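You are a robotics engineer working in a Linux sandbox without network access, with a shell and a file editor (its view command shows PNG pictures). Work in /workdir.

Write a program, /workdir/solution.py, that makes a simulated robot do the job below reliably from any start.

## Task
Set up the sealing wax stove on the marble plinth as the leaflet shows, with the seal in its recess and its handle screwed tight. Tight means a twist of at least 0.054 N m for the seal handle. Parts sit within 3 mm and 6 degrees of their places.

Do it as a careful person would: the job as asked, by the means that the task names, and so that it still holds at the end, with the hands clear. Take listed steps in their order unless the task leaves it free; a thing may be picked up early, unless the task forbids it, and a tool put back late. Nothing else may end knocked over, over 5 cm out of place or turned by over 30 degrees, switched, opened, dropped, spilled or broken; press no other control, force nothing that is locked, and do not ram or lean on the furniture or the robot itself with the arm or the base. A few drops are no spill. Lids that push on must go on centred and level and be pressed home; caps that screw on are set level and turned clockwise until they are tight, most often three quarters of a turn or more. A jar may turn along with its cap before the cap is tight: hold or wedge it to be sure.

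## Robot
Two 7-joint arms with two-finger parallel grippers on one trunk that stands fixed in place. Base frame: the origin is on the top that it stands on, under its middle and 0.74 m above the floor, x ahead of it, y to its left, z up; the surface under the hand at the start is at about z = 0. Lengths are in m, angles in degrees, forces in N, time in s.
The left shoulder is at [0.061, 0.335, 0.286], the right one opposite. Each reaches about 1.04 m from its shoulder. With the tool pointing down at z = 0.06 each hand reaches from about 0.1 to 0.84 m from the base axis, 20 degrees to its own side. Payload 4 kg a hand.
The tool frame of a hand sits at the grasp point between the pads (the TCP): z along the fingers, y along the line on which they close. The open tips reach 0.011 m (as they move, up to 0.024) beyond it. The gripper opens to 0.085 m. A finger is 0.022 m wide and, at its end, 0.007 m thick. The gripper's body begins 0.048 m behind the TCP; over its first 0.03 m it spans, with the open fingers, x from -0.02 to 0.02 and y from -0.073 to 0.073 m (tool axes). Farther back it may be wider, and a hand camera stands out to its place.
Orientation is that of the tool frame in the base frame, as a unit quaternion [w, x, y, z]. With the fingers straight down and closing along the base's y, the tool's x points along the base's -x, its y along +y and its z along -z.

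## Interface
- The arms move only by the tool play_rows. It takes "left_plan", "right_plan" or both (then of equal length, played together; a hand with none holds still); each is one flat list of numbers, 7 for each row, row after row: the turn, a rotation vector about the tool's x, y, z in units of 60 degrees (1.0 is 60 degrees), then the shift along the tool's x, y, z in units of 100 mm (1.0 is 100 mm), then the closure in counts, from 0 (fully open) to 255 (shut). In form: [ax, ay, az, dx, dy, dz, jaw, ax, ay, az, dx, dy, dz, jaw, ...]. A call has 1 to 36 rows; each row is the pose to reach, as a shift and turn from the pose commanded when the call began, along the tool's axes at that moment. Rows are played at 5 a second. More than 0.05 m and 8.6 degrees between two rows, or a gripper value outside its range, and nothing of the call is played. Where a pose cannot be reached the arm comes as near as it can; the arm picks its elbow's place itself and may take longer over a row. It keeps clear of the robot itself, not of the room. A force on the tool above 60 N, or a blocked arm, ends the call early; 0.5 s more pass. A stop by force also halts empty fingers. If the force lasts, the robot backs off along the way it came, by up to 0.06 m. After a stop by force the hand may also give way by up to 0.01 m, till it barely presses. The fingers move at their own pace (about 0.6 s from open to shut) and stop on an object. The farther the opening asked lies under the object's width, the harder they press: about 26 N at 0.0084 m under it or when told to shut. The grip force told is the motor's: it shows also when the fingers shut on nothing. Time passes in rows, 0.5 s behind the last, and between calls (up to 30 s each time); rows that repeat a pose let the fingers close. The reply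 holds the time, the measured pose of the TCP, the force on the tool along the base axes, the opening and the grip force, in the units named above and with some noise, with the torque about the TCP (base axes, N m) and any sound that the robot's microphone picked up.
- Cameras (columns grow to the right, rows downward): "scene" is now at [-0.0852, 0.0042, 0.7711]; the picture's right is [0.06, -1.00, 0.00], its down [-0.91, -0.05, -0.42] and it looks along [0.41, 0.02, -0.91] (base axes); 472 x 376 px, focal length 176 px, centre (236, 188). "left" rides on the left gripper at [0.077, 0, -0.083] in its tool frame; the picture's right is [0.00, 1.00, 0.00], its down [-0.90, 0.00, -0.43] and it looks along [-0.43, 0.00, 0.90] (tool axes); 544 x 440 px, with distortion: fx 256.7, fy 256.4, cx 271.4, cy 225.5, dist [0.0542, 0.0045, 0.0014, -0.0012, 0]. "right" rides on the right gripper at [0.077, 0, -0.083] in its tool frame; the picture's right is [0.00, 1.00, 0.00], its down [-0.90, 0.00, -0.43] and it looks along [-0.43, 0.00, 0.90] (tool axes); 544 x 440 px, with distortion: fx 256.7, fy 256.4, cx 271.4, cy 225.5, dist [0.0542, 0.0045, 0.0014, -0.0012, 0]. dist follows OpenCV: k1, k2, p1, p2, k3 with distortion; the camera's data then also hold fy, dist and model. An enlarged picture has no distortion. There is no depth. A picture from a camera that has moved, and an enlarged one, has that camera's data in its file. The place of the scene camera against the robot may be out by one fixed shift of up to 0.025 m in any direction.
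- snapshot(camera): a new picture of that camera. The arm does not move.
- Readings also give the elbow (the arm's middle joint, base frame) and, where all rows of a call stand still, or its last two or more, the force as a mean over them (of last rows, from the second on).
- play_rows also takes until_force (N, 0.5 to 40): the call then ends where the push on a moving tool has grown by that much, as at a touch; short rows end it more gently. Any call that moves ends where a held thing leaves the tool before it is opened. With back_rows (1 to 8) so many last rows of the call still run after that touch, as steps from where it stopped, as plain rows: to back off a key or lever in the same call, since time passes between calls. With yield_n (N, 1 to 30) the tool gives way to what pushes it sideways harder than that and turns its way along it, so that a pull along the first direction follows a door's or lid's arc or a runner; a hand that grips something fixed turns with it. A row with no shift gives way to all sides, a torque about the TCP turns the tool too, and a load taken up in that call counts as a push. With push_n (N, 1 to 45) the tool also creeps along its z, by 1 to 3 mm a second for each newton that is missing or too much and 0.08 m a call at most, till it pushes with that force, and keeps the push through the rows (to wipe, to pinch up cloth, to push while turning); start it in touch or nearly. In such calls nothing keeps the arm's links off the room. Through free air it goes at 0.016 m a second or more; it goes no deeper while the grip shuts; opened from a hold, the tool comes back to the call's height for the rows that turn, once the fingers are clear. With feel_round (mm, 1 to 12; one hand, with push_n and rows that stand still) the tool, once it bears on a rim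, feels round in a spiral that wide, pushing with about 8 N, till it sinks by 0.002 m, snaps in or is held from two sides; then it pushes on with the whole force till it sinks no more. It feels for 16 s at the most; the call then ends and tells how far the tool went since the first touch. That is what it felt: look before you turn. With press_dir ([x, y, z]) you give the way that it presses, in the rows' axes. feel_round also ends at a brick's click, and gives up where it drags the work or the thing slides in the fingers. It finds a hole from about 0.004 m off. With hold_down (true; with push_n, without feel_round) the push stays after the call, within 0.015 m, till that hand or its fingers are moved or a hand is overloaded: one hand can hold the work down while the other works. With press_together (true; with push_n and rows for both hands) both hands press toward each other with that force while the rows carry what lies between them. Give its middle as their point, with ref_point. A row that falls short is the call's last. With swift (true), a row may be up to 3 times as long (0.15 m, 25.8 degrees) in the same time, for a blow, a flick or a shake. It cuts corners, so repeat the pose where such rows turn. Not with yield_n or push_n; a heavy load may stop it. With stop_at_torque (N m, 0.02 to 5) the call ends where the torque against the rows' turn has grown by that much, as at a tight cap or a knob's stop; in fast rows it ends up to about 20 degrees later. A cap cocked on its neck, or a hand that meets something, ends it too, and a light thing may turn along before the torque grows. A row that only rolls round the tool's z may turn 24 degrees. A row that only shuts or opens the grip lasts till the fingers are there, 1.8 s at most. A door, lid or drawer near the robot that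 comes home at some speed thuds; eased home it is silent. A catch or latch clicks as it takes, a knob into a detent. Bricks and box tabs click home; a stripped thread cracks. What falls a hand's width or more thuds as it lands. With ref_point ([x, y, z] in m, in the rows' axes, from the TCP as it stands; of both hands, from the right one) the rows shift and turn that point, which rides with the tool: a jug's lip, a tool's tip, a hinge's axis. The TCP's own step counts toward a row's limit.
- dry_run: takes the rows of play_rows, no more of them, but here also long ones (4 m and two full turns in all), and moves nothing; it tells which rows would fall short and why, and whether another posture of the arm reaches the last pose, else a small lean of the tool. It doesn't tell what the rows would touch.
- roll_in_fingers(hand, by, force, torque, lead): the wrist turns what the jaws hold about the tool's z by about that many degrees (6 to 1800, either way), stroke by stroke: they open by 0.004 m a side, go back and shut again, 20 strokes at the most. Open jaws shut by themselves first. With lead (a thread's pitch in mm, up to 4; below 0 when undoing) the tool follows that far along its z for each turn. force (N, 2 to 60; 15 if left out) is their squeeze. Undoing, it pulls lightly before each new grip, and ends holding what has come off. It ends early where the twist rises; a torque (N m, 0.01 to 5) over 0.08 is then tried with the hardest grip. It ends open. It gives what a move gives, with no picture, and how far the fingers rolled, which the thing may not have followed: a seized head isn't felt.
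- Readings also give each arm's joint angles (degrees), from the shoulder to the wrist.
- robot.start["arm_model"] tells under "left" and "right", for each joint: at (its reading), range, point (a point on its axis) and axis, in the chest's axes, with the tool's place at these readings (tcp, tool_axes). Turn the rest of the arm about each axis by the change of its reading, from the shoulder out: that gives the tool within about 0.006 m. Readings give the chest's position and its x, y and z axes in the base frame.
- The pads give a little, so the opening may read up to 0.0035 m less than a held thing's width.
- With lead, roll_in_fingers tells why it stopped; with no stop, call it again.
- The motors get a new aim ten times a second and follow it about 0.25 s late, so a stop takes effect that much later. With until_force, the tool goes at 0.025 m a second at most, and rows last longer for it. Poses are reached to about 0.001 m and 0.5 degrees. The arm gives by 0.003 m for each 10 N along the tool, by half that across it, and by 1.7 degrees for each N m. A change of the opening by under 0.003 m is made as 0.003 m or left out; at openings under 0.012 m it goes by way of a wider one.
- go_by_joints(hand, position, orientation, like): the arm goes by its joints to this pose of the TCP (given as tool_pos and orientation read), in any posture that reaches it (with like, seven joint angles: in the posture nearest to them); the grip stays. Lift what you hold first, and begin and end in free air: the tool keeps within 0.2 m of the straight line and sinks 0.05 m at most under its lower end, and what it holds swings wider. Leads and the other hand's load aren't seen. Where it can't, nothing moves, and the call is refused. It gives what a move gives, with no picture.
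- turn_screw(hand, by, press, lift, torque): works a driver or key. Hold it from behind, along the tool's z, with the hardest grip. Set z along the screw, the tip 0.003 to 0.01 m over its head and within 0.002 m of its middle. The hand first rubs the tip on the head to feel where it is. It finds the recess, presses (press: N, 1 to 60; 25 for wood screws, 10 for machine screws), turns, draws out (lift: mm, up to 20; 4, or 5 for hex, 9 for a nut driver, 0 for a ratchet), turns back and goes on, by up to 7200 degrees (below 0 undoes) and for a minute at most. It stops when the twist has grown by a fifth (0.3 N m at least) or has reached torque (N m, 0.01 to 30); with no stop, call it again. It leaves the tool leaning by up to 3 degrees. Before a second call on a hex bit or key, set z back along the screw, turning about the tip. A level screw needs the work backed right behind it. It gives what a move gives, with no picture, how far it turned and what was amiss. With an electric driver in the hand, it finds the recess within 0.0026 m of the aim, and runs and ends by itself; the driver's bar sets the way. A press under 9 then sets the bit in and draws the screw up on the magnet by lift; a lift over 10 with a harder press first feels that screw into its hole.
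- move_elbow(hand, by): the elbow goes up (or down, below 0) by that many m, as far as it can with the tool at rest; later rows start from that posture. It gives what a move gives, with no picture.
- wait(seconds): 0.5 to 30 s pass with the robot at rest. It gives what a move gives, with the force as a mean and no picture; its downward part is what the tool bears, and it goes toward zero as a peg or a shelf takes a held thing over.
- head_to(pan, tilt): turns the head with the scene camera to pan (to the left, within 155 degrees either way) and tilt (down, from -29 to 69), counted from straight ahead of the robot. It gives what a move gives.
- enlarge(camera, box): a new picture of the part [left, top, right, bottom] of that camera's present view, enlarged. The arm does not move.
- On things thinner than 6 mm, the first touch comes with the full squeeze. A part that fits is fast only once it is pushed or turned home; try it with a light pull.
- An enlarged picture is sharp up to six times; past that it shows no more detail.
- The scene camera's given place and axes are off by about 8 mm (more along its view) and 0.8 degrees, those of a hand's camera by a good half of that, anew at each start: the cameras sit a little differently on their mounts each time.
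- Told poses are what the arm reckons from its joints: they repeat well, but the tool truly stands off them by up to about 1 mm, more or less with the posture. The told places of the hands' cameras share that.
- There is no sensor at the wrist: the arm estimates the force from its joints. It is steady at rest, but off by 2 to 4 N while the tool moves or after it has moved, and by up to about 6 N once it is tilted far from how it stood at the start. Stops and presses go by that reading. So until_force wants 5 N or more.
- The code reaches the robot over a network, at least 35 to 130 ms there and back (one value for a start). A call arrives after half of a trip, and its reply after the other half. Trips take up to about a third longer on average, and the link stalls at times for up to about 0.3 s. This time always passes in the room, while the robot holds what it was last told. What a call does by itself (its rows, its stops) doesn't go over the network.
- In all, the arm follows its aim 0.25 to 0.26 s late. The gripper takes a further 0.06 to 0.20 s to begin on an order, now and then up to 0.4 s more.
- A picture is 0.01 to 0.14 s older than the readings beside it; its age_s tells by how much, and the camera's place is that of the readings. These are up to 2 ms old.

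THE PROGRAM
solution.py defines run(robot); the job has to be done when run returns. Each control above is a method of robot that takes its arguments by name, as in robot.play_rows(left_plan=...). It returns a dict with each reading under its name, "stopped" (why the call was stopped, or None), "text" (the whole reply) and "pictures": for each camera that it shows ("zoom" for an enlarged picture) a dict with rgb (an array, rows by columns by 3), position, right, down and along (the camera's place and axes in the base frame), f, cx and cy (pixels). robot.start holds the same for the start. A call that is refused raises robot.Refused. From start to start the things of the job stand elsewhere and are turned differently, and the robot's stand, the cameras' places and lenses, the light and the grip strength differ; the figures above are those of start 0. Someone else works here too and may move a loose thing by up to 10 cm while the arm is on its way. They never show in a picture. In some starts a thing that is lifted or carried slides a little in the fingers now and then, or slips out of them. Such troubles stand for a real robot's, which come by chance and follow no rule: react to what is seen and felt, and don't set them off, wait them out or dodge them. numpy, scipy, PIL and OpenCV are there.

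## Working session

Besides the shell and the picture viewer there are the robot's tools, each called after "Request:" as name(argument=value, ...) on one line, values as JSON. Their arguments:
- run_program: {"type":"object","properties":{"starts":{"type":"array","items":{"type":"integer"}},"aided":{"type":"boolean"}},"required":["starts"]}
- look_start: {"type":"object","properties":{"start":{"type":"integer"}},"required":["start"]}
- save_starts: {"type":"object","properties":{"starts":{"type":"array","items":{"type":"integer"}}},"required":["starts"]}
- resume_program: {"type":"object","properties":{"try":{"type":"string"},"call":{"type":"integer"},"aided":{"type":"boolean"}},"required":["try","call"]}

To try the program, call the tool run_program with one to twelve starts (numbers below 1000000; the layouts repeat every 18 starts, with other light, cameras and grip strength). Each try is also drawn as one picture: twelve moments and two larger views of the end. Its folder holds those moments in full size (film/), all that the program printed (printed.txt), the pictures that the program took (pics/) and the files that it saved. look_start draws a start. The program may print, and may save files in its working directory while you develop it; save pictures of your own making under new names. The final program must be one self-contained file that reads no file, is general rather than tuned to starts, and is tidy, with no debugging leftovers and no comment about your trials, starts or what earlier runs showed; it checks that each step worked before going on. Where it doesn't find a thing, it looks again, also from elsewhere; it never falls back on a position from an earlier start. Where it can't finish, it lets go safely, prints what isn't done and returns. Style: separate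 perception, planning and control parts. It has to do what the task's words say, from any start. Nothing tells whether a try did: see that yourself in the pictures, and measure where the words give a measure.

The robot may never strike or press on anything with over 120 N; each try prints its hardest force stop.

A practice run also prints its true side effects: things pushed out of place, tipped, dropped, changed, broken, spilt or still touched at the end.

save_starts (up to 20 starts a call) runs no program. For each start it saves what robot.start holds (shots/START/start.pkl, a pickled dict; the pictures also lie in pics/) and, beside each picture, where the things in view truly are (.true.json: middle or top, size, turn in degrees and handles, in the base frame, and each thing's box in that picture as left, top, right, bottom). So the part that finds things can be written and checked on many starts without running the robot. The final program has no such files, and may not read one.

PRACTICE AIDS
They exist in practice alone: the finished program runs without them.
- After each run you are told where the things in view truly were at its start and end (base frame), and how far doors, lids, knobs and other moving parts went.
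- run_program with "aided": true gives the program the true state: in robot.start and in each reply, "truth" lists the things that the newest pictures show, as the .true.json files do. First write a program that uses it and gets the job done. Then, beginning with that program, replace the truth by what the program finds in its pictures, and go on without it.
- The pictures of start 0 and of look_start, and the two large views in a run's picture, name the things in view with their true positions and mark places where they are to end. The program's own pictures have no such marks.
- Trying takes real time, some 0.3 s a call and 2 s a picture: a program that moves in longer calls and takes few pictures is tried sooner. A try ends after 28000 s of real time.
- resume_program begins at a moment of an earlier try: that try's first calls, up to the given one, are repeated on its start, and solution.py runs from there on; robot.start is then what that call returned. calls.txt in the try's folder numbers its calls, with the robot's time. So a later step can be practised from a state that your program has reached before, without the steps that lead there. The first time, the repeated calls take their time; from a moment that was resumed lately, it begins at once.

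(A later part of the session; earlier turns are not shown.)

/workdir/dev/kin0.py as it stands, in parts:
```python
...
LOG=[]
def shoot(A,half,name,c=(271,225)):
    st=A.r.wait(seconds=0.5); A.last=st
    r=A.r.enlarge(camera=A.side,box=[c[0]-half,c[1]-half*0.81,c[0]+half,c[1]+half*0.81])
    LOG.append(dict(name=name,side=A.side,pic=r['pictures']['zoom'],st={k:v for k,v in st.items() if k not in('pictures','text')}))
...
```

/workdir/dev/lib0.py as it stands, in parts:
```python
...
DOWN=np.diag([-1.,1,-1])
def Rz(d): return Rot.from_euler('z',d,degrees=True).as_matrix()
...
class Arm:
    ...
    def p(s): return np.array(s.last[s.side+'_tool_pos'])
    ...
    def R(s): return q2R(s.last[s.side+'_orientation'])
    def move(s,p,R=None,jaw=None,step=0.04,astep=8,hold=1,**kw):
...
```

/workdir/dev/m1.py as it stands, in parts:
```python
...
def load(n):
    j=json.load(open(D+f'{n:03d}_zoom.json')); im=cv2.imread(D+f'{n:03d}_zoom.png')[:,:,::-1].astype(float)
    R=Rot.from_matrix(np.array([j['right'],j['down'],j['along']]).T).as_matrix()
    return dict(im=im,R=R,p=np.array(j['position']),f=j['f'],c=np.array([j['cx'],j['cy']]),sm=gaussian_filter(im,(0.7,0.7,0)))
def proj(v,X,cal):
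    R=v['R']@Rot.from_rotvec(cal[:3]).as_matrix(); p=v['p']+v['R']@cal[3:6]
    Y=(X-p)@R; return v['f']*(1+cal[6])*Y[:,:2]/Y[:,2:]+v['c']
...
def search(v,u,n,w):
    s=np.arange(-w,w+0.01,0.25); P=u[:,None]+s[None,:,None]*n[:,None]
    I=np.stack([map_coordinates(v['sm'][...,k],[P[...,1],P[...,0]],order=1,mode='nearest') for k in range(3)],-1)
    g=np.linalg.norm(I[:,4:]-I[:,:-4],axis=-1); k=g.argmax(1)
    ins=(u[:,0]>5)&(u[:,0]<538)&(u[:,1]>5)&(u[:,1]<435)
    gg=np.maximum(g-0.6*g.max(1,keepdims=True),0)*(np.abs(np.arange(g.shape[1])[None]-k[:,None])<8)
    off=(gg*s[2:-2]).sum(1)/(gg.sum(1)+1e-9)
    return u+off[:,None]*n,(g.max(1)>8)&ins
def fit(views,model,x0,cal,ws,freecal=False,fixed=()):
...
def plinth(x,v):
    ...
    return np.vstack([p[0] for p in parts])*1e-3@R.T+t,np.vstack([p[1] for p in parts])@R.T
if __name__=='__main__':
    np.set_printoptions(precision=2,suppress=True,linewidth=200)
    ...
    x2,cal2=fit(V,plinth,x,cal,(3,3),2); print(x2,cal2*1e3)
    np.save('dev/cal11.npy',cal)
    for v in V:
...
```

View /workdir/dev/v.png

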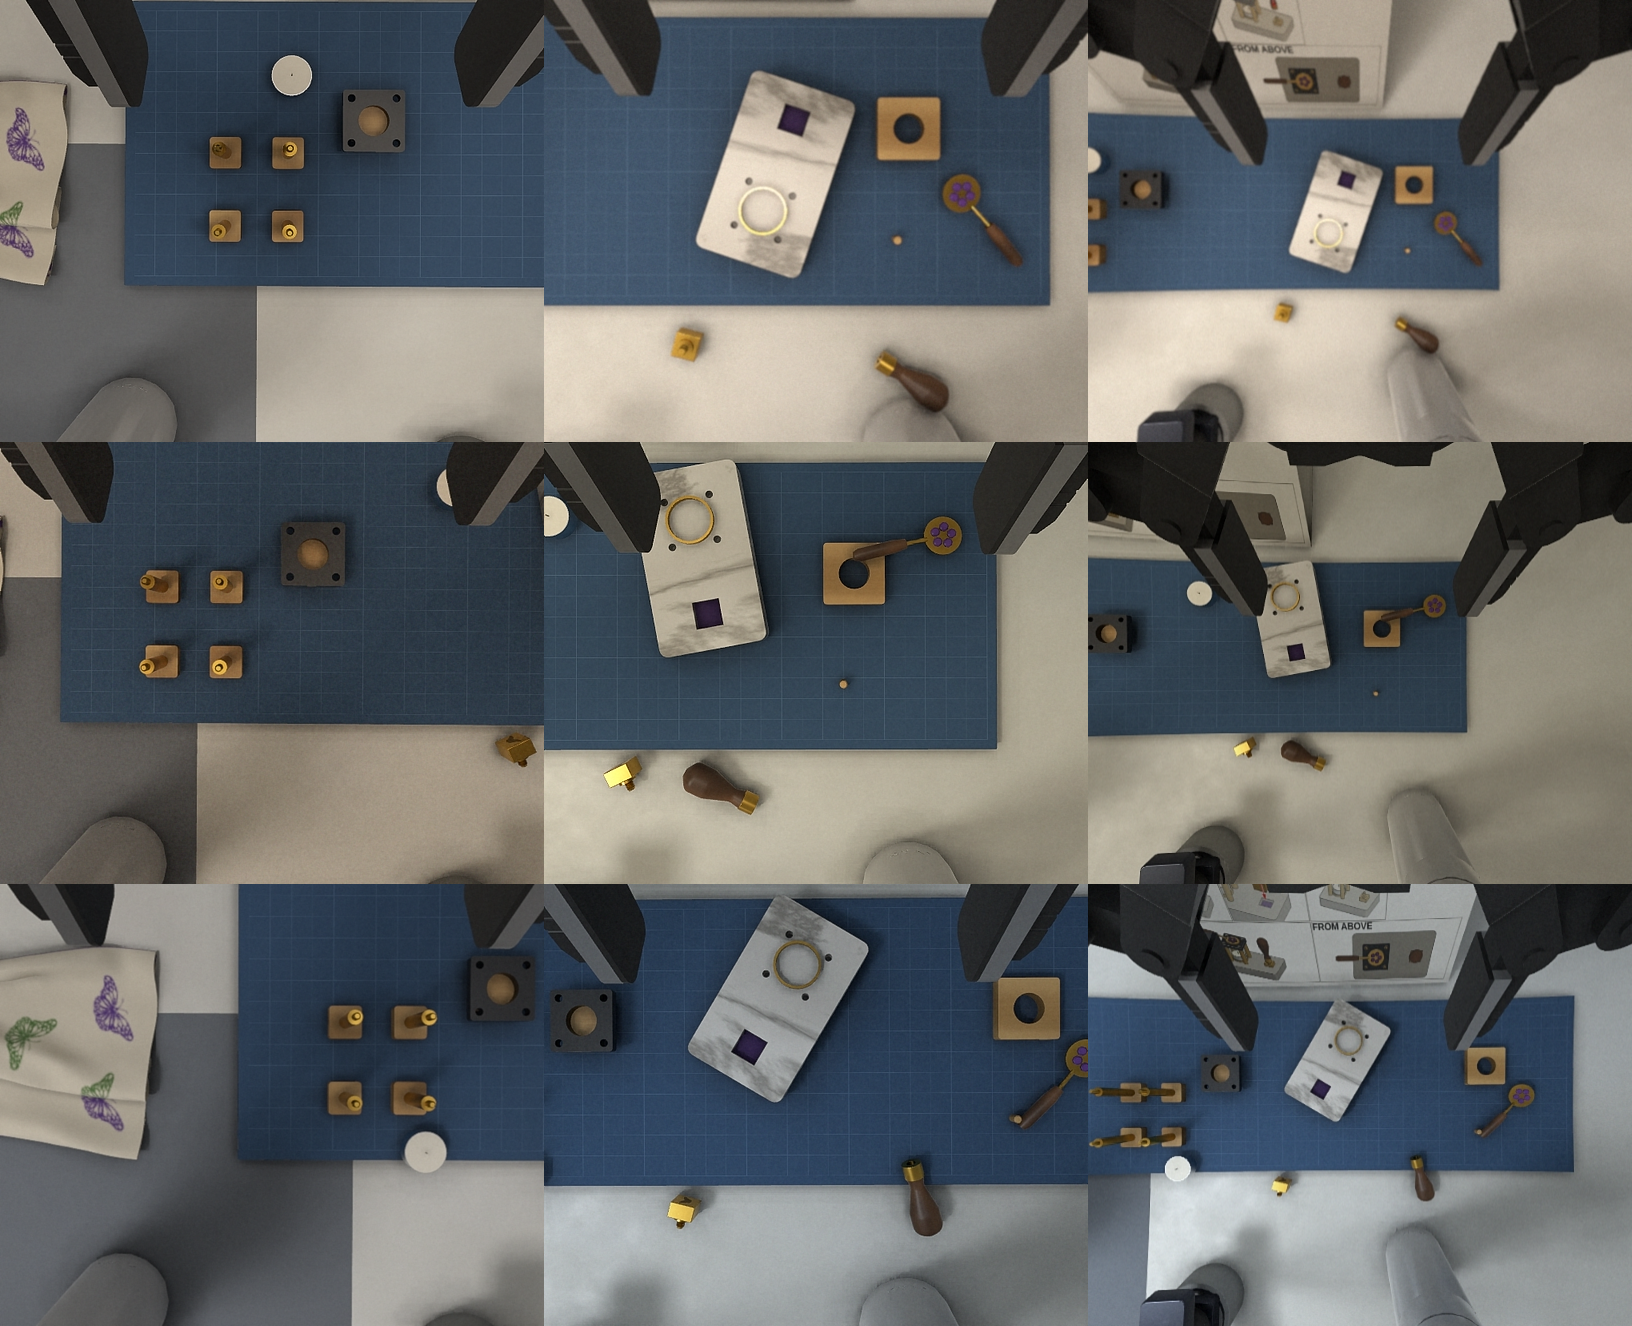

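```bash
cd /workdir; mkdir -p src; cat > src/10_geometry.py <<'E'
"""Sets up the sealing wax stove as its leaflet shows.

The file has five parts: shapes, perception, planning, control and the job itself.
Lengths are in metres (shape tables in millimetres), angles in degrees, poses 4 x 4 matrices.
"""
from dataclasses import dataclass, field
from functools import cached_property
from itertools import product

import cv2
import numpy as np
from scipy.spatial.transform import Rotation

MM = 1e-3
X, Y, Z = np.eye(3)


# ======================================================================================
# Shapes: poses, solids, and the things of the job
# ======================================================================================

def shift(offset):
    pose = np.eye(4)
    pose[:3, 3] = offset
    return pose


def turn(axis, degrees=1.0):
    """The pose that turns about axis by degrees times the length of axis."""
    pose = np.eye(4)
    pose[:3, :3] = cv2.Rodrigues(np.radians(np.asarray(axis, float) * degrees))[0]
    return pose


def turn_about(point, axis, degrees=1.0):
    return shift(point) @ turn(axis, degrees) @ shift(-np.asarray(point))


def inverse(pose):
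    result = np.eye(4)
    result[:3, :3] = pose[:3, :3].T
    result[:3, 3] = -pose[:3, 3] @ pose[:3, :3]
    return result


def carry(pose, points):
    return points @ pose[:3, :3].T + pose[:3, 3]


def length(vectors):
    return np.sqrt(np.square(vectors).sum(-1))


def unit(vectors):
    return vectors / (length(vectors)[..., None] + 1e-12)


def angle_between(a, b):
    return float(np.degrees(np.arctan2(length(np.cross(a, b)), np.dot(a, b))))


def rotation_vector(pose):
    return Rotation.from_matrix(pose[:3, :3]).as_rotvec(degrees=True)


def heading(vector):
    return float(np.degrees(np.arctan2(vector[1], vector[0])))


def wrap(degrees, period=360.0):
    return (degrees + period / 2) % period - period / 2


def aligning(a, b):
    """The least turn that brings direction a onto direction b."""
    axis = np.cross(a, b)
    if length(axis) < 1e-9:
        axis = np.cross(a, X if abs(a[0]) < 0.9 else Y)
    return turn(unit(axis), angle_between(a, b))


def at(x, y, z):
    return shift(np.array([x, y, z]) * MM)


class Solid:
    """A simple body within a thing. An edge is (point, tangent, normal of each face at it)."""

    def __init__(self, colour, frame):
        self.colour, self.frame, self.into = colour, frame, inverse(frame)

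    def distance(self, points):
        return self.own_distance(carry(self.into, points))

    def edges(self, eye):
        points, *directions = self.own_edges(carry(self.into, eye))
        return [carry(self.frame, points)] + [d @ self.frame[:3, :3].T for d in directions]

    def surface(self, spacing):
        points, normals = self.own_surface(spacing)
        return carry(self.frame, points), normals @ self.frame[:3, :3].T


class Round(Solid):
    """A body turned about its z, from (z, radius) pairs."""

    def __init__(self, colour, profile, frame=np.eye(4)):
        super().__init__(colour, frame)
        self.z, self.r = np.array(profile, float).T * MM

    def own_distance(self, p):
        radial = np.hypot(p[..., 0], p[..., 1]) - np.interp(p[..., 2], self.z, self.r)
        axial = np.maximum(self.z[0] - p[..., 2], p[..., 2] - self.z[-1])
        return np.where((radial > 0) & (axial > 0), np.hypot(radial, axial), np.maximum(radial, axial))

    def side(self, z, phi):
        """Points of the turned side, with the slope's direction and the normal at them."""
        k = np.clip(np.searchsorted(self.z, z) - 1, 0, len(self.z) - 2)
        slope = (np.diff(self.r) / np.diff(self.z))[k][:, None]
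        out = np.stack([np.cos(phi), np.sin(phi), 0 * phi], 1)
        points = out * np.interp(z, self.z, self.r)[:, None] + np.outer(z, Z)
        return points, unit(out * slope + Z), unit(out - slope * Z)

    @cached_property
    def rims(self):
        rims = []
        for end, face in ((0, -Z), (-1, Z)):
            count = int(np.clip(self.r[end] / MM * 3, 12, 48))
            phi = (np.arange(count) + 0.5) * 2 * np.pi / count
            points, _, normals = self.side(np.full(count, self.z[end]), phi)
            rims.append((points, unit(np.cross(Z, normals)), normals, np.tile(face, (count, 1))))
        return [np.vstack(column) for column in zip(*rims)]

    def own_edges(self, eye):
        z = spread(self.z[0], self.z[-1], 2 * MM)
        radius = np.interp(z, self.z, self.r)
        slope = (np.interp(z + 1e-6, self.z, self.r) - radius) / 1e-6
        cosine = (radius + slope * (eye[2] - z)) / (np.hypot(eye[0], eye[1]) + 1e-9)
        z, half = z[abs(cosine) < 0.9], np.arccos(cosine[abs(cosine) < 0.9])
        points, tangents, normals = self.side(np.r_[z, z], np.arctan2(eye[1], eye[0]) + np.r_[half, -half])
        lean = 0.01 * unit(eye - points)
        limbs = (points, tangents, normals + lean, normals - lean)
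        return [np.vstack(pair) for pair in zip(self.rims, limbs)]

    def own_surface(self, spacing):
        def circle(radius):
            return spread(0, 2 * np.pi, min(spacing / radius, np.pi / 3))
        rings = [(z, phi) for z in spread(self.z[0], self.z[-1], spacing)
                 for phi in circle(np.interp(z, self.z, self.r))]
        points, _, normals = self.side(*np.array(rings).T)
        caps = np.array([(r * np.cos(phi), r * np.sin(phi), self.z[end], 0, 0, sign)
                         for end, sign in ((0, -1), (-1, 1))
                         for r in spread(0, self.r[end], spacing) for phi in circle(r)])
        return np.vstack([points, caps[:, :3]]), np.vstack([normals, caps[:, 3:]])


class Block(Solid):
    """A box about the origin of its frame, with the upright edges rounded."""

    def __init__(self, colour, size, frame, rounding=0.0):
        super().__init__(colour, frame)
        self.half, self.rounding = np.array(size, float) * MM / 2, rounding * MM

    def own_distance(self, p):
        x, y = (abs(p[..., k]) - self.half[k] + self.rounding for k in (0, 1))
        flat = np.where((x > 0) & (y > 0), np.hypot(x, y), np.maximum(x, y)) - self.rounding
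        z = abs(p[..., 2]) - self.half[2]
        return np.where((flat > 0) & (z > 0), np.hypot(flat, z), np.maximum(flat, z))

    @cached_property
    def creases(self):
        axes, rows = np.eye(3), []
        for k in range(2 if self.rounding else 3):
            a, b, reach = axes[k - 1], axes[k - 2], self.half[k] - self.rounding
            for sa, sb, t in product((-1, 1), (-1, 1), spread(-reach, reach, max(2 * MM, reach / 10))):
                rows.append(((sa * a + sb * b) * self.half + t * axes[k], axes[k], sa * a, sb * b))
        return list(np.array(rows).transpose(1, 0, 2))

    def own_edges(self, eye):
        return self.creases

    def own_surface(self, spacing):
        axes, rows = np.eye(3), []
        for k, sign in product(range(3), (-1, 1)):
            for u, v in product(*(spread(-self.half[j], self.half[j], spacing) for j in (k - 1, k - 2))):
                rows.append((sign * self.half * axes[k] + u * axes[k - 1] + v * axes[k - 2], sign * axes[k]))
        return np.array(rows).transpose(1, 0, 2)


def spread(low, high, spacing):
    """The middles of equal cells, about spacing long, between low and high."""
    count = max(1, round((high - low) / spacing))
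    return low + (np.arange(count) + 0.5) * (high - low) / count


@dataclass(eq=False)
class Shape:
    """Solids less holes. order is how often it repeats about its z (0: any turn looks alike)."""
    name: str
    solids: list
    holes: list = field(default_factory=list)
    order: int = 1

    def distance(self, points, solids=None):
        result = np.min([solid.distance(points) for solid in solids or self.solids], 0)
        for hole in self.holes:
            result = np.maximum(result, -hole.distance(points))
        return result

    def edges(self, eye):
        """The edge points that show from eye: (points, tangents, outward, colours, on_outline).

        A point is on the outline where its solid's colour ends as seen from there.
        """
        columns = []
        for solid in self.solids + self.holes:
            points, tangents, first, second = solid.edges(eye)
            hollow = solid in self.holes
            first = -first if hollow else first
            facing = [np.einsum("ij,ij->i", normal, eye - points) > 0 for normal in (first, second)]
            shown = facing[1] if hollow else facing[0] | facing[1]
            outline = (facing[0] != facing[1]) & (not hollow)
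            colours = np.full(len(points), solid.colour)
            columns.append([c[shown] for c in (points, tangents, first + second, colours, outline)])
        points, tangents, outward, colours, outline = (np.concatenate(c) for c in zip(*columns))
        rays = unit(eye - points)[:, None] * RAY_STEPS[:, None]
        shown = self.distance(points[:, None] + rays).min(1) > -0.1 * MM
        for colour in set(colours):
            alike = [solid for solid in self.solids if solid.colour == colour]
            chosen = np.flatnonzero((colours == colour) & outline & shown)
            if len(alike) > 1 and len(chosen):
                outline[chosen] = self.distance(points[chosen, None] - rays[chosen], alike).min(1) > -0.1 * MM
        return [c[shown] for c in (points, tangents, outward, colours, outline)]


RAY_STEPS = np.geomspace(0.5, 70, 20) * MM
E
cat > dev/m2.py <<'E'
import sys; sys.path.insert(0,'dev')
exec(open('src/10_geometry.py').read())
import m1
from m1 import *
np.set_printoptions(precision=2,suppress=True,linewidth=200)
def mk(build):
    # generic: x = [tx,ty,tz(mm), rx,ry,rz(deg), shape params]
    def T(x): return shift(x[:3]*MM)@turn(x[3:6])
    return T
def gfit(views,build,x0,cal,ws,fixed=(),base=np.eye(4)):
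    x=np.array(x0,float); free=[i for i in range(len(x)) if i not in fixed]
    T=lambda x: shift(x[:3]*MM)@turn(x[3:6])@base
    def eye(v): return v['p']+v['R']@cal[3:6]
    from scipy.spatial import cKDTree
    def pts(x,v):
        P=T(x); e=build(x[6:]).edges(carry(inverse(P),eye(v))); X_=carry(P,e[0]); u=proj(v,X_,cal)
        t=unit(proj(v,X_+e[1]@P[:3,:3].T*1e-5,cal)-u); return u,np.c_[-t[:,1],t[:,0]],e[4]
    for w in ws:
        A=[];b=[]
        for v in views:
            u,n,ol=pts(x,v); o,ok=search(v,u,n,w)
            if w>4: ok&=ol
            J=[]
            for i in free:
                xx=x.copy(); xx[i]+=0.01; u2,n2,_=pts(xx,v); d,k=cKDTree(u2).query(u); ok&=d<0.6
                J.append(((u2[k]-u)*n).sum(1)/0.01)
            A.append(np.array(J).T[ok]); b.append(((o-u)*n).sum(1)[ok])
        A=np.vstack(A); b=np.concatenate(b); dx=np.zeros(len(free))
        for it in range(8):
            r=b-A@dx; W=1/(1+(r/max(0.7,w/(2+it)))**2); dx=np.linalg.solve(A.T@(A*W[:,None])+np.eye(len(free))*1.0,A.T@(W*b))
        x[free]+=dx
    print('med',np.median(abs(r)).round(2),x)
    out=[]
    for v in views:
        im=v['im'][:,:,::-1].astype(np.uint8).copy(); u,n,ol=pts(x,v)
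        for a,o in zip(u,ol): cv2.circle(im,tuple(int(c) for c in a*8),10,(0,0,255) if o else (0,255,0),-1,cv2.LINE_AA,3)
        out.append(cv2.resize(im,(544,442))[::-1,::-1])
    return x,out
def save(ims):
    while len(ims)%3: ims.append(ims[0]*0)
    cv2.imwrite('dev/v.png',np.vstack([np.hstack(ims[i:i+3]) for i in range(0,len(ims),3)]))
def ray(v,u,z,cal):
    d=v['R']@Rot.from_rotvec(cal[:3]).as_matrix()@np.r_[(np.array(u)-v['c'])/v['f'],1]; p=v['p']+v['R']@cal[3:6]
    return p+d*(z-p[2])/d[2]
if __name__=='__main__':
    V=[load(n) for n in (6,12,18,24,30,36)]
    x0=[300,35,35,-90,-35,21,3.43,52,12.5,85,50,21.8,21.8,5]
    x,cal=fit(V,plinth,x0,np.zeros(7),(16,12,8,4,3),True,fixed=[2,4,5,7,9,10]); print(x,cal*1e3)
    np.save('dev/cal11.npy',cal)
    ims=[]
    def pillar(p): return Shape('p',[Round('brass',[(0,p[0]),(p[1],p[0])]),Round('brass',[(p[1],p[2]),(p[3]-p[4],p[2]),(p[3],p[5])])])
    x,o=gfit([load(48),load(54)],pillar,[330,275,23,0,0,0,6,48,3,56,1,2.2],cal,(14,10,6,4,3,3),fixed=(3,4,5)); ims+=o
    def plate(p): return Shape('p',[Block('iron',(p[0],p[0],p[1]),at(0,0,-p[1]/2),4)],[Round('h',[(-p[1],p[2]),(0,p[2])])]+[Round('h',[(-p[1],p[3]),(0,p[3])],at(a*p[4],b*p[4],0)) for a in(-1,1) for b in(-1,1)])
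    x,o=gfit([load(72),load(78)],plate,[360,195,31,0,0,0,58,8,14.5,3.7,21],cal,(14,10,6,4,3,3),fixed=(3,4)); ims+=o[1:]
    def tea(p): return Shape('p',[Round('w',[(-p[1],p[0]),(0,p[0])])])
    x,o=gfit([load(60),load(66)],tea,[399,95,27,0,0,0,19,16],cal,(14,10,6,4,3,3),fixed=(3,4,5)); ims+=o[:1]
    def head(p): return Shape('h',[Block('brass',(p[0],p[0],p[1]),at(0,0,p[1]/2)),Round('brass',[(p[1],p[2]),(p[3],p[2])]),Round('brass',[(p[3],p[4]),(p[5]-1,p[4]),(p[5],p[4]-1)])])
    x,o=gfit([load(n) for n in(84,90,96,102)],head,[173,-114,19,0,0,0,24,14,8.5,17,4,27],cal,(30,30,20,14,10,6,4,3,3),base=turn(Z,180)@turn(Y,126)); ims+=o[:2]
    save(ims)
E
python3 dev/m2.py
```

```text
med res 0.37352517092856213
[300.91  34.15  35.   -91.26 -35.    21.     3.4   52.    12.45  85.    50.    21.81  19.56   4.96] [ 6.16 -4.18 15.42  1.65  2.13 -5.11 -0.  ]
med 0.64 [331.59 273.56  21.94   0.     0.     0.     5.94  48.35   2.95  57.32   1.     1.91]
med 0.29 [362.26 194.94  31.46   0.     0.    -1.17  57.96   7.77  14.41   3.74  20.98]
med 0.42 [401.13  95.    28.26   0.     0.     0.    18.93  14.88]
med 0.6 [ 172.85 -115.24   18.6     0.66   -1.54    2.26   23.88   14.13    8.69   17.81    4.26   25.5 ]
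```

View /workdir/dev/v.png

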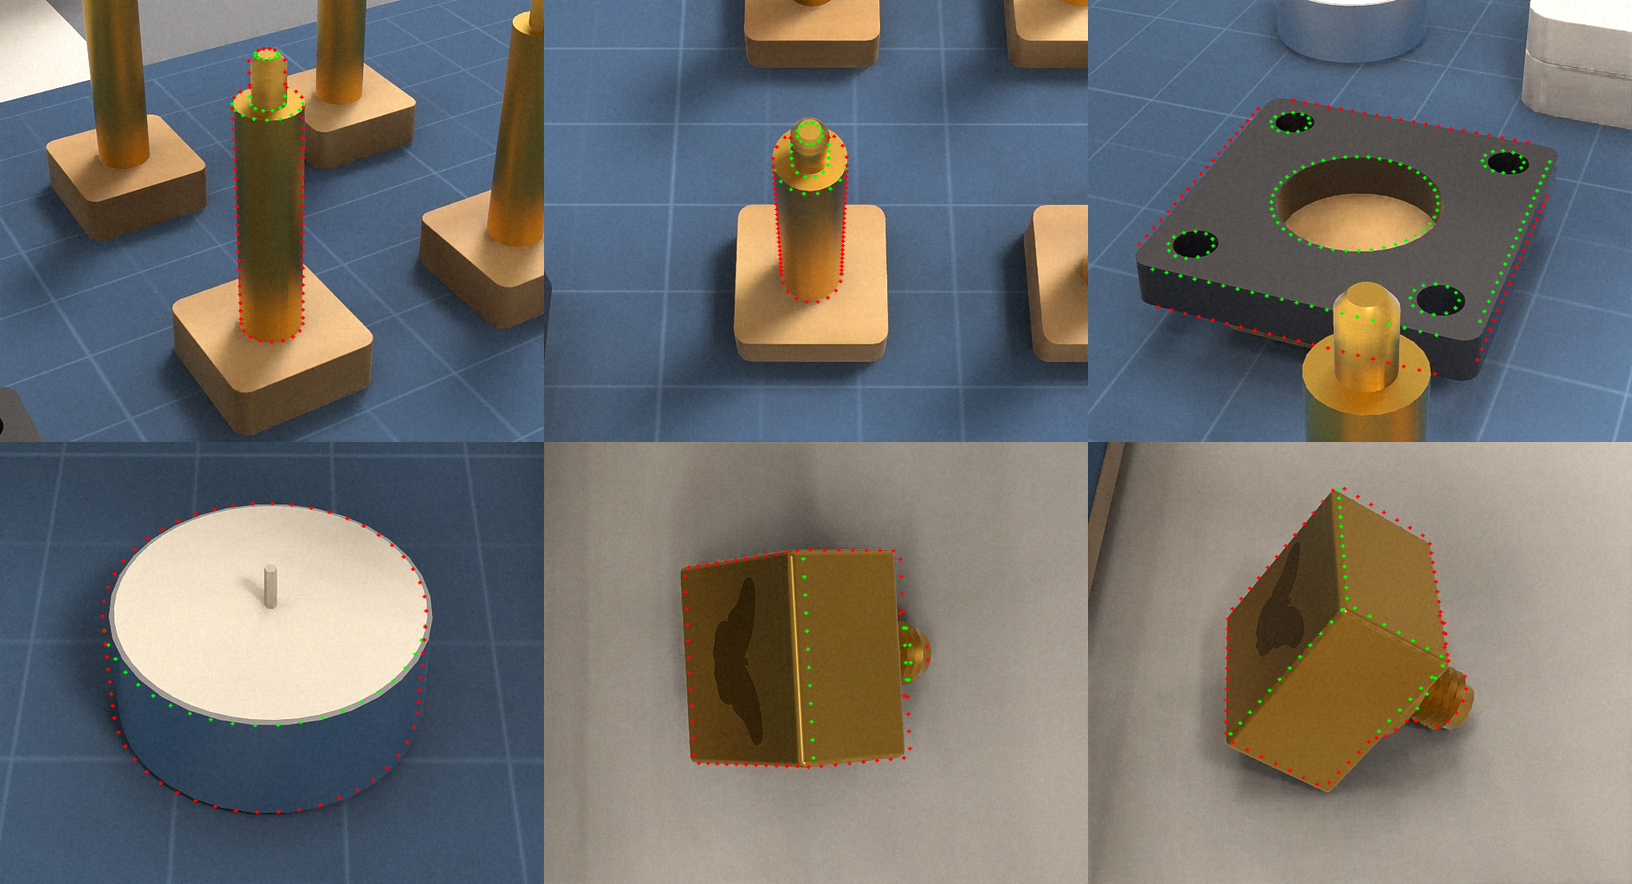

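```bash
cd /workdir; cat > dev/m3.py <<'E'
exec(open('dev/m2.py').read().split("if __name__")[0])
import pickle
ims=[]
for s in range(18):
    d=pickle.load(open(f'shots/{s}/start.pkl','rb'))
    line=''
    for side in('left','right'):
        p=d['pictures'][side]; q=d[side+'_orientation']; T=shift(d[side+'_tool_pos']); T[:3,:3]=Rot.from_quat(q[1:]+q[:1]).as_matrix()
        C=shift(p['position']); C[:3,:3]=Rot.from_matrix(np.array([p['right'],p['down'],p['along']]).T).as_matrix()
        M=inverse(T)@C; N=turn(Y,-25.4)@turn(Z,90)
        line+=f"{M[:3,3]*1e3} {rotation_vector(inverse(N)@M)} f {p['f']} {p['cx']} {p['cy']} {p['rgb'].shape[:2]} gap {d[side+'_finger_gap']} | "
    if s<8: print(s,line)
im=cv2.imread('runs/006_start12/pics/004_zoom.png')[::-1,::-1][:130]; im2=cv2.imread('runs/006_start13/pics/000_right.png')[::-1,::-1][:200]
g=np.vstack([im,im2]).astype(float); g=cv2.resize((255*(g/255)**0.6).astype(np.uint8),None,fx=3,fy=3,interpolation=cv2.INTER_CUBIC)
cv2.imwrite('dev/v.png',g)
# per-view free plinth pose
def plinth6(x,v):
    P,T=plinth(np.r_[0,0,0,0,-35,21,3.4,52,12.45,85,50,21.8,21.8,5],dict(p=carry(inverse(shift(x[:3]*MM)@turn(x[3:6])@turn(Z,-90)),v['p']),ring=np.ones(48,bool)))
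    A=shift(x[:3]*MM)@turn(x[3:6])@turn(Z,-90); return carry(A,P[:-48]),T[:-48]@A[:3,:3].T
for n in (6,12,18,24,30,36):
    v=load(n); x,_=fit([v],plinth6,[300,35,35,0,0,0],np.zeros(7),(16,12,8,4,3,3)); 
    A=shift(x[:3]*MM)@turn(x[3:6]); C=shift(v['p']); C[:3,:3]=v['R']
    E=inverse(C)@shift([.3,.035,.035])@inverse(A)@C
    print(n,x,' cam err',E[:3,3]*1e3,rotation_vector(E))
E
python3 dev/m3.py
```

```text
0 [ 74.96   0.2  -81.25] [-0.11 -0.08  0.13] f 256.7 271.4 225.5 (440, 544) gap 0.0851 | [ 77.    0.5 -82.1] [-0.09 -0.04  0.08] f 256.7 271.4 225.5 (440, 544) gap 0.0851 | 
1 [ 78.4  -1.  -81.6] [-0.06  0.   -0.03] f 256.7 271.4 225.5 (440, 544) gap 0.0851 | [ 76.5  -0.5 -82.2] [-0.03  0.02  0.01] f 256.7 271.4 225.5 (440, 544) gap 0.0851 | 
2 [ 76.94  -1.25 -81.85] [-0.05  0.02 -0.08] f 256.7 271.4 225.5 (440, 544) gap 0.0852 | [ 76.26  -0.1  -82.15] [-0.09  0.07 -0.02] f 256.7 271.4 225.5 (440, 544) gap 0.0852 | 
3 [ 78.14   0.04 -82.06] [-0.14  0.03 -0.  ] f 256.7 271.4 225.5 (440, 544) gap 0.0853 | [ 76.9  -0.7 -82.6] [-0.12  0.01  0.01] f 256.7 271.4 225.5 (440, 544) gap 0.0853 | 
4 [ 75.06  -0.1  -81.45] [-0.15  0.01  0.01] f 256.7 271.4 225.5 (440, 544) gap 0.0851 | [ 77.44   0.48 -82.26] [-0.11  0.08 -0.03] f 256.7 271.4 225.5 (440, 544) gap 0.0851 | 
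5 [ 78.16  -0.44 -81.64] [-0.18  0.03  0.03] f 256.7 271.4 225.5 (440, 544) gap 0.0853 | [ 76.4  -0.5 -82.3] [-0.18  0.05  0.07] f 256.7 271.4 225.5 (440, 544) gap 0.0853 | 
6 [ 76.93   1.41 -82.05] [-0.06 -0.01  0.07] f 256.7 271.4 225.5 (440, 544) gap 0.0851 | [ 77.2  -0.3 -82.5] [-0.14  0.1   0.  ] f 256.7 271.4 225.5 (440, 544) gap 0.0851 | 
7 [ 78.2  -1.1 -81.5] [-0.05 -0.06  0.09] f 256.7 271.4 225.5 (440, 544) gap 0.0853 | [ 76.1  -0.5 -82.5] [-0.06 -0.02  0.08] f 256.7 271.4 225.5 (440, 544) gap 0.0853 | 
med res 0.09675024308266174
6 [300.88  33.8   29.95  -0.32  -0.12  -0.27]  cam err [-0.2  -0.35 -5.05] [ 0.12  0.32 -0.27]
med res 0.10063881178234746
12 [300.03  32.7   30.73  -0.2    0.16  -0.37]  cam err [-1.32  0.6  -4.83] [ 0.2   0.3  -0.26]
med res 0.08686752686916338
18 [301.42  35.76  30.01   0.07  -0.19  -0.37]  cam err [ 0.03  1.71 -4.85] [ 0.07  0.32 -0.25]
med res 0.07645562770547518
24 [303.22  33.41  30.61  -0.26  -0.17  -0.41]  cam err [-0.34  0.61 -5.44] [ 0.17  0.44 -0.19]
med res 0.08992222813915017
30 [299.38  34.85  30.04   0.11   0.03  -0.36]  cam err [-1.22  1.69 -4.76] [ 0.03  0.26 -0.28]
med res 0.0997980056147601
36 [300.65  35.53  29.75  -0.04   0.17  -0.2 ]  cam err [-1.07 -1.11 -5.12] [ 0.04  0.09 -0.25]
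```

View /workdir/dev/v.png

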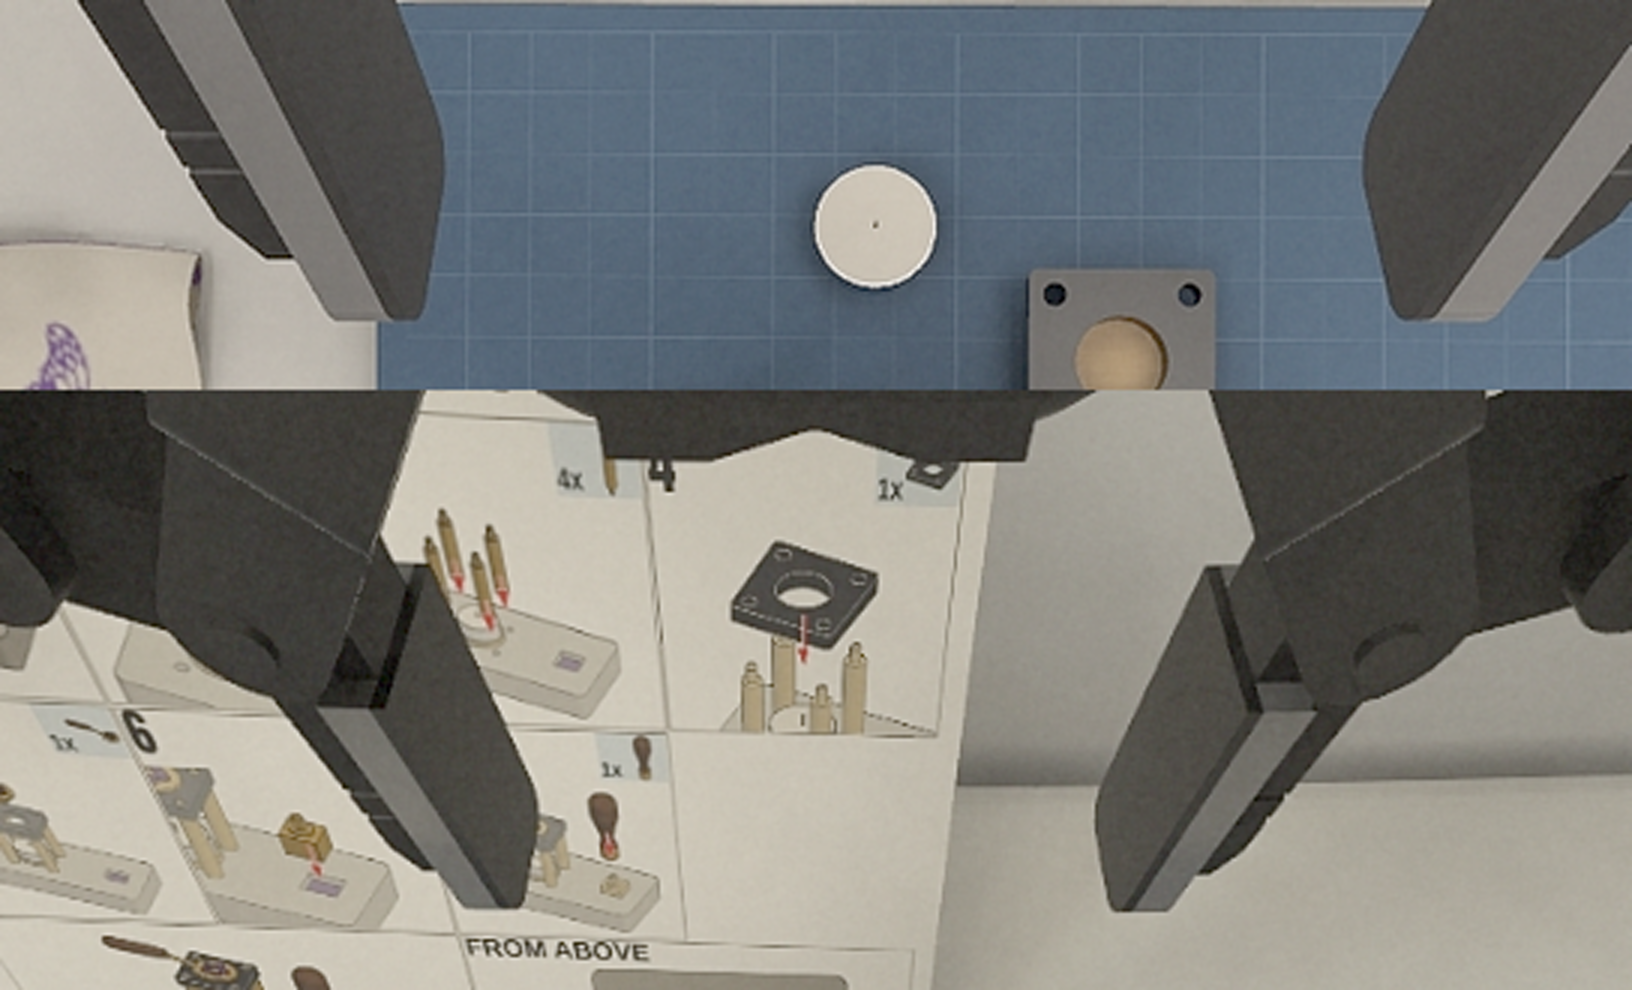

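```bash
cd /workdir; cat > dev/m4.py <<'E'
exec(open('dev/m2.py').read().split("if __name__")[0])
import pickle,re
for name,p,tr,text in pickle.load(open('runs/003_start0/log.pkl','rb')):
    side='left' if name in('plate','plate2','tea','pillar') else 'right'
    g=lambda k:eval(re.search(side+k+r': (.*)',text).group(1))
    q=g('_orientation'); T=shift(g('_tool_pos')); T[:3,:3]=Rot.from_quat(q[1:]+q[:1]).as_matrix()
    C=shift(p['position']); C[:3,:3]=Rot.from_matrix(np.array([p['right'],p['down'],p['along']]).T).as_matrix()
    M=inverse(T)@C; N=turn(Y,-25.4)@turn(Z,90)
    print(side,M[:3,3]*1e3,rotation_vector(inverse(N)@M))
E
python3 dev/m4.py
python3 -c "
import cv2,numpy as np
im=cv2.imread('shots/4/pics/000_right.png')[::-1,::-1][200:,:]
cv2.imwrite('dev/v.png',cv2.resize(im,None,fx=2,fy=2))"
cat dev/lib0.py dev/kin0.py > solution.py; cat >> solution.py <<'E'
def rep(A,tag):
    s=A.last; h=A.side
    print(tag,s['time_s'],s[h+'_tool_pos'],'F',s[h+'_ft_force'],'T',s[h+'_torque'],'gap',s[h+'_finger_gap'],s[h+'_grip_force'],s['stopped'],[ (k,v) for k,v in s.items() if k not in A.r.start and 'allow' not in k])
def tr(A,name): print('   ',[(t['centre'],t['yaw'],t['tilt']) for t in A.r.snapshot(camera=A.side)['truth'] if t['name']==name])
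def jaw(w): return float(np.clip(255*(1-w/0.085),0,255))
def run(robot):
    L=Arm(robot,'left'); R=Arm(robot,'right')
    r=robot.dry_run(left_plan=[0,0,0,0,0,1,0, 0,0,2.5,0,0,1,0, 0,0,5,0,0,1,0, 0,0,2.5,0,0,1,0]); print({k:v for k,v in r.items() if k!='truth'})
    r=robot.dry_run(left_plan=[0,0,0,0,0,1,0, 0,0,0,-6,0,1,0]); print({k:v for k,v in r.items() if k!='truth'})
    r=robot.dry_run(right_plan=[0,0,0,0,0,1,0, 0,0,0,3.0,-2,2,0]); print({k:v for k,v in r.items() if k!='truth'})
    r=robot.dry_run(left_plan=[0,0,0,0,0,1,0]); print({k:v for k,v in r.items() if k!='truth'})
    R.move([0.35,-0.4,0.3])
    Q=Rz(-60)@DOWN
    L.move([0.33,0.175,0.14],Q,hold=2); shoot(L,150,'fingers',(271,290))
    for j in (60,120,170,200):
        L.move([0.33,0.175,0.14],Q,jaw=j,hold=2); rep(L,f'jaw{j}')
    Q=Rz(-90)@DOWN
    ring=np.array([0.3,-0.03])
    for k,(src,dst) in enumerate((((0.33,0.175),(1,-1)),((0.26,0.175),(-1,-1)),((0.33,0.235),(1,1)),((0.26,0.235),(-1,1)))):
        L.move([*src,0.13],Q,jaw=190); L.move([*src,0.073],Q); rep(L,'at')
        L.move([*src,0.073],Q,jaw=255,hold=0); rep(L,'shut')
        L.move([*src,0.14],Q); rep(L,'lifted')
        d=ring+0.021*np.array(dst)+[(0,0),(0.0012,0),(0,0.002),(0,0)][k]
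        L.move([*d,0.15],Q); L.move([*d,0.099],Q,hold=2); rep(L,'hover')
        if k<2: shoot(L,80,'held',(271,270))
        L.move([*d,0.08],Q,step=0.003,hold=0,until_force=6); rep(L,'down')
        if L.p[2]>0.088:
            L.last=robot.play_rows(left_plan=[0,0,0,0,0,0,255]*3,push_n=12,feel_round=3); rep(L,'feel'); print(L.last['text'][-500:])
        L.last=robot.play_rows(left_plan=[0,0,0,0,0,0,255]*5,push_n=20); rep(L,'push')
        L.move(L.p,Q,jaw=190,hold=0); rep(L,'open'); L.move([*d,0.15],Q)
    tr(L,'brass pillar')
    L.move([0.36,0.095,0.15],Q,jaw=0); L.move([0.36,0.095,0.040],Q); L.move([0.36,0.095,0.040],Q,jaw=255,hold=0); rep(L,'plate')
    L.move([0.36,0.095,0.14],Q); L.move([*ring,0.14],Q); L.move([*ring,0.112],Q,hold=2); shoot(L,130,'plate',(271,290))
    L.move([*ring,0.095],Q,step=0.003,hold=0,until_force=6); rep(L,'down')
    if L.p[2]>0.103:
        L.last=robot.play_rows(left_plan=[0,0,0,0,0,0,255]*3,push_n=12,feel_round=3); rep(L,'feel'); print(L.last['text'][-500:])
    L.last=robot.play_rows(left_plan=[0,0,0,0,0,0,255]*5,push_n=20); rep(L,'push')
    L.move(L.p,Q,jaw=0,hold=0); L.move([*ring,0.16],Q); shoot(L,80,'plate',(271,250)); tr(L,'stove plate')
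    pickle.dump(LOG,open('log.pkl','wb'))
E
```

```text
right [ 76.8    0.83 -82.33] [-0.09 -0.06  0.16]
right [ 77.29   1.4  -82.22] [-0.05 -0.19  0.06]
right [ 76.61   0.81 -82.33] [-0.02 -0.11  0.15]
right [ 76.61   0.7  -82.33] [-0.06  0.01  0.05]
right [ 76.97   0.71 -82.18] [-0.09  0.    0.08]
right [ 77.14   0.82 -82.46] [-0.02 -0.09  0.15]
right [ 77.49   1.07 -82.48] [-0.06 -0.08  0.1 ]
right [ 77.71   0.2  -82.28] [-0.09 -0.05  0.03]
left [ 74.42   0.7  -82.33] [-0.05 -0.13  0.15]
left [ 75.53   0.16 -81.05] [-0.07 -0.08  0.06]
left [ 75.69   0.26 -81.21] [-0.04 -0.06  0.08]
left [ 75.79   0.26 -80.93] [-0.15 -0.07  0.07]
```

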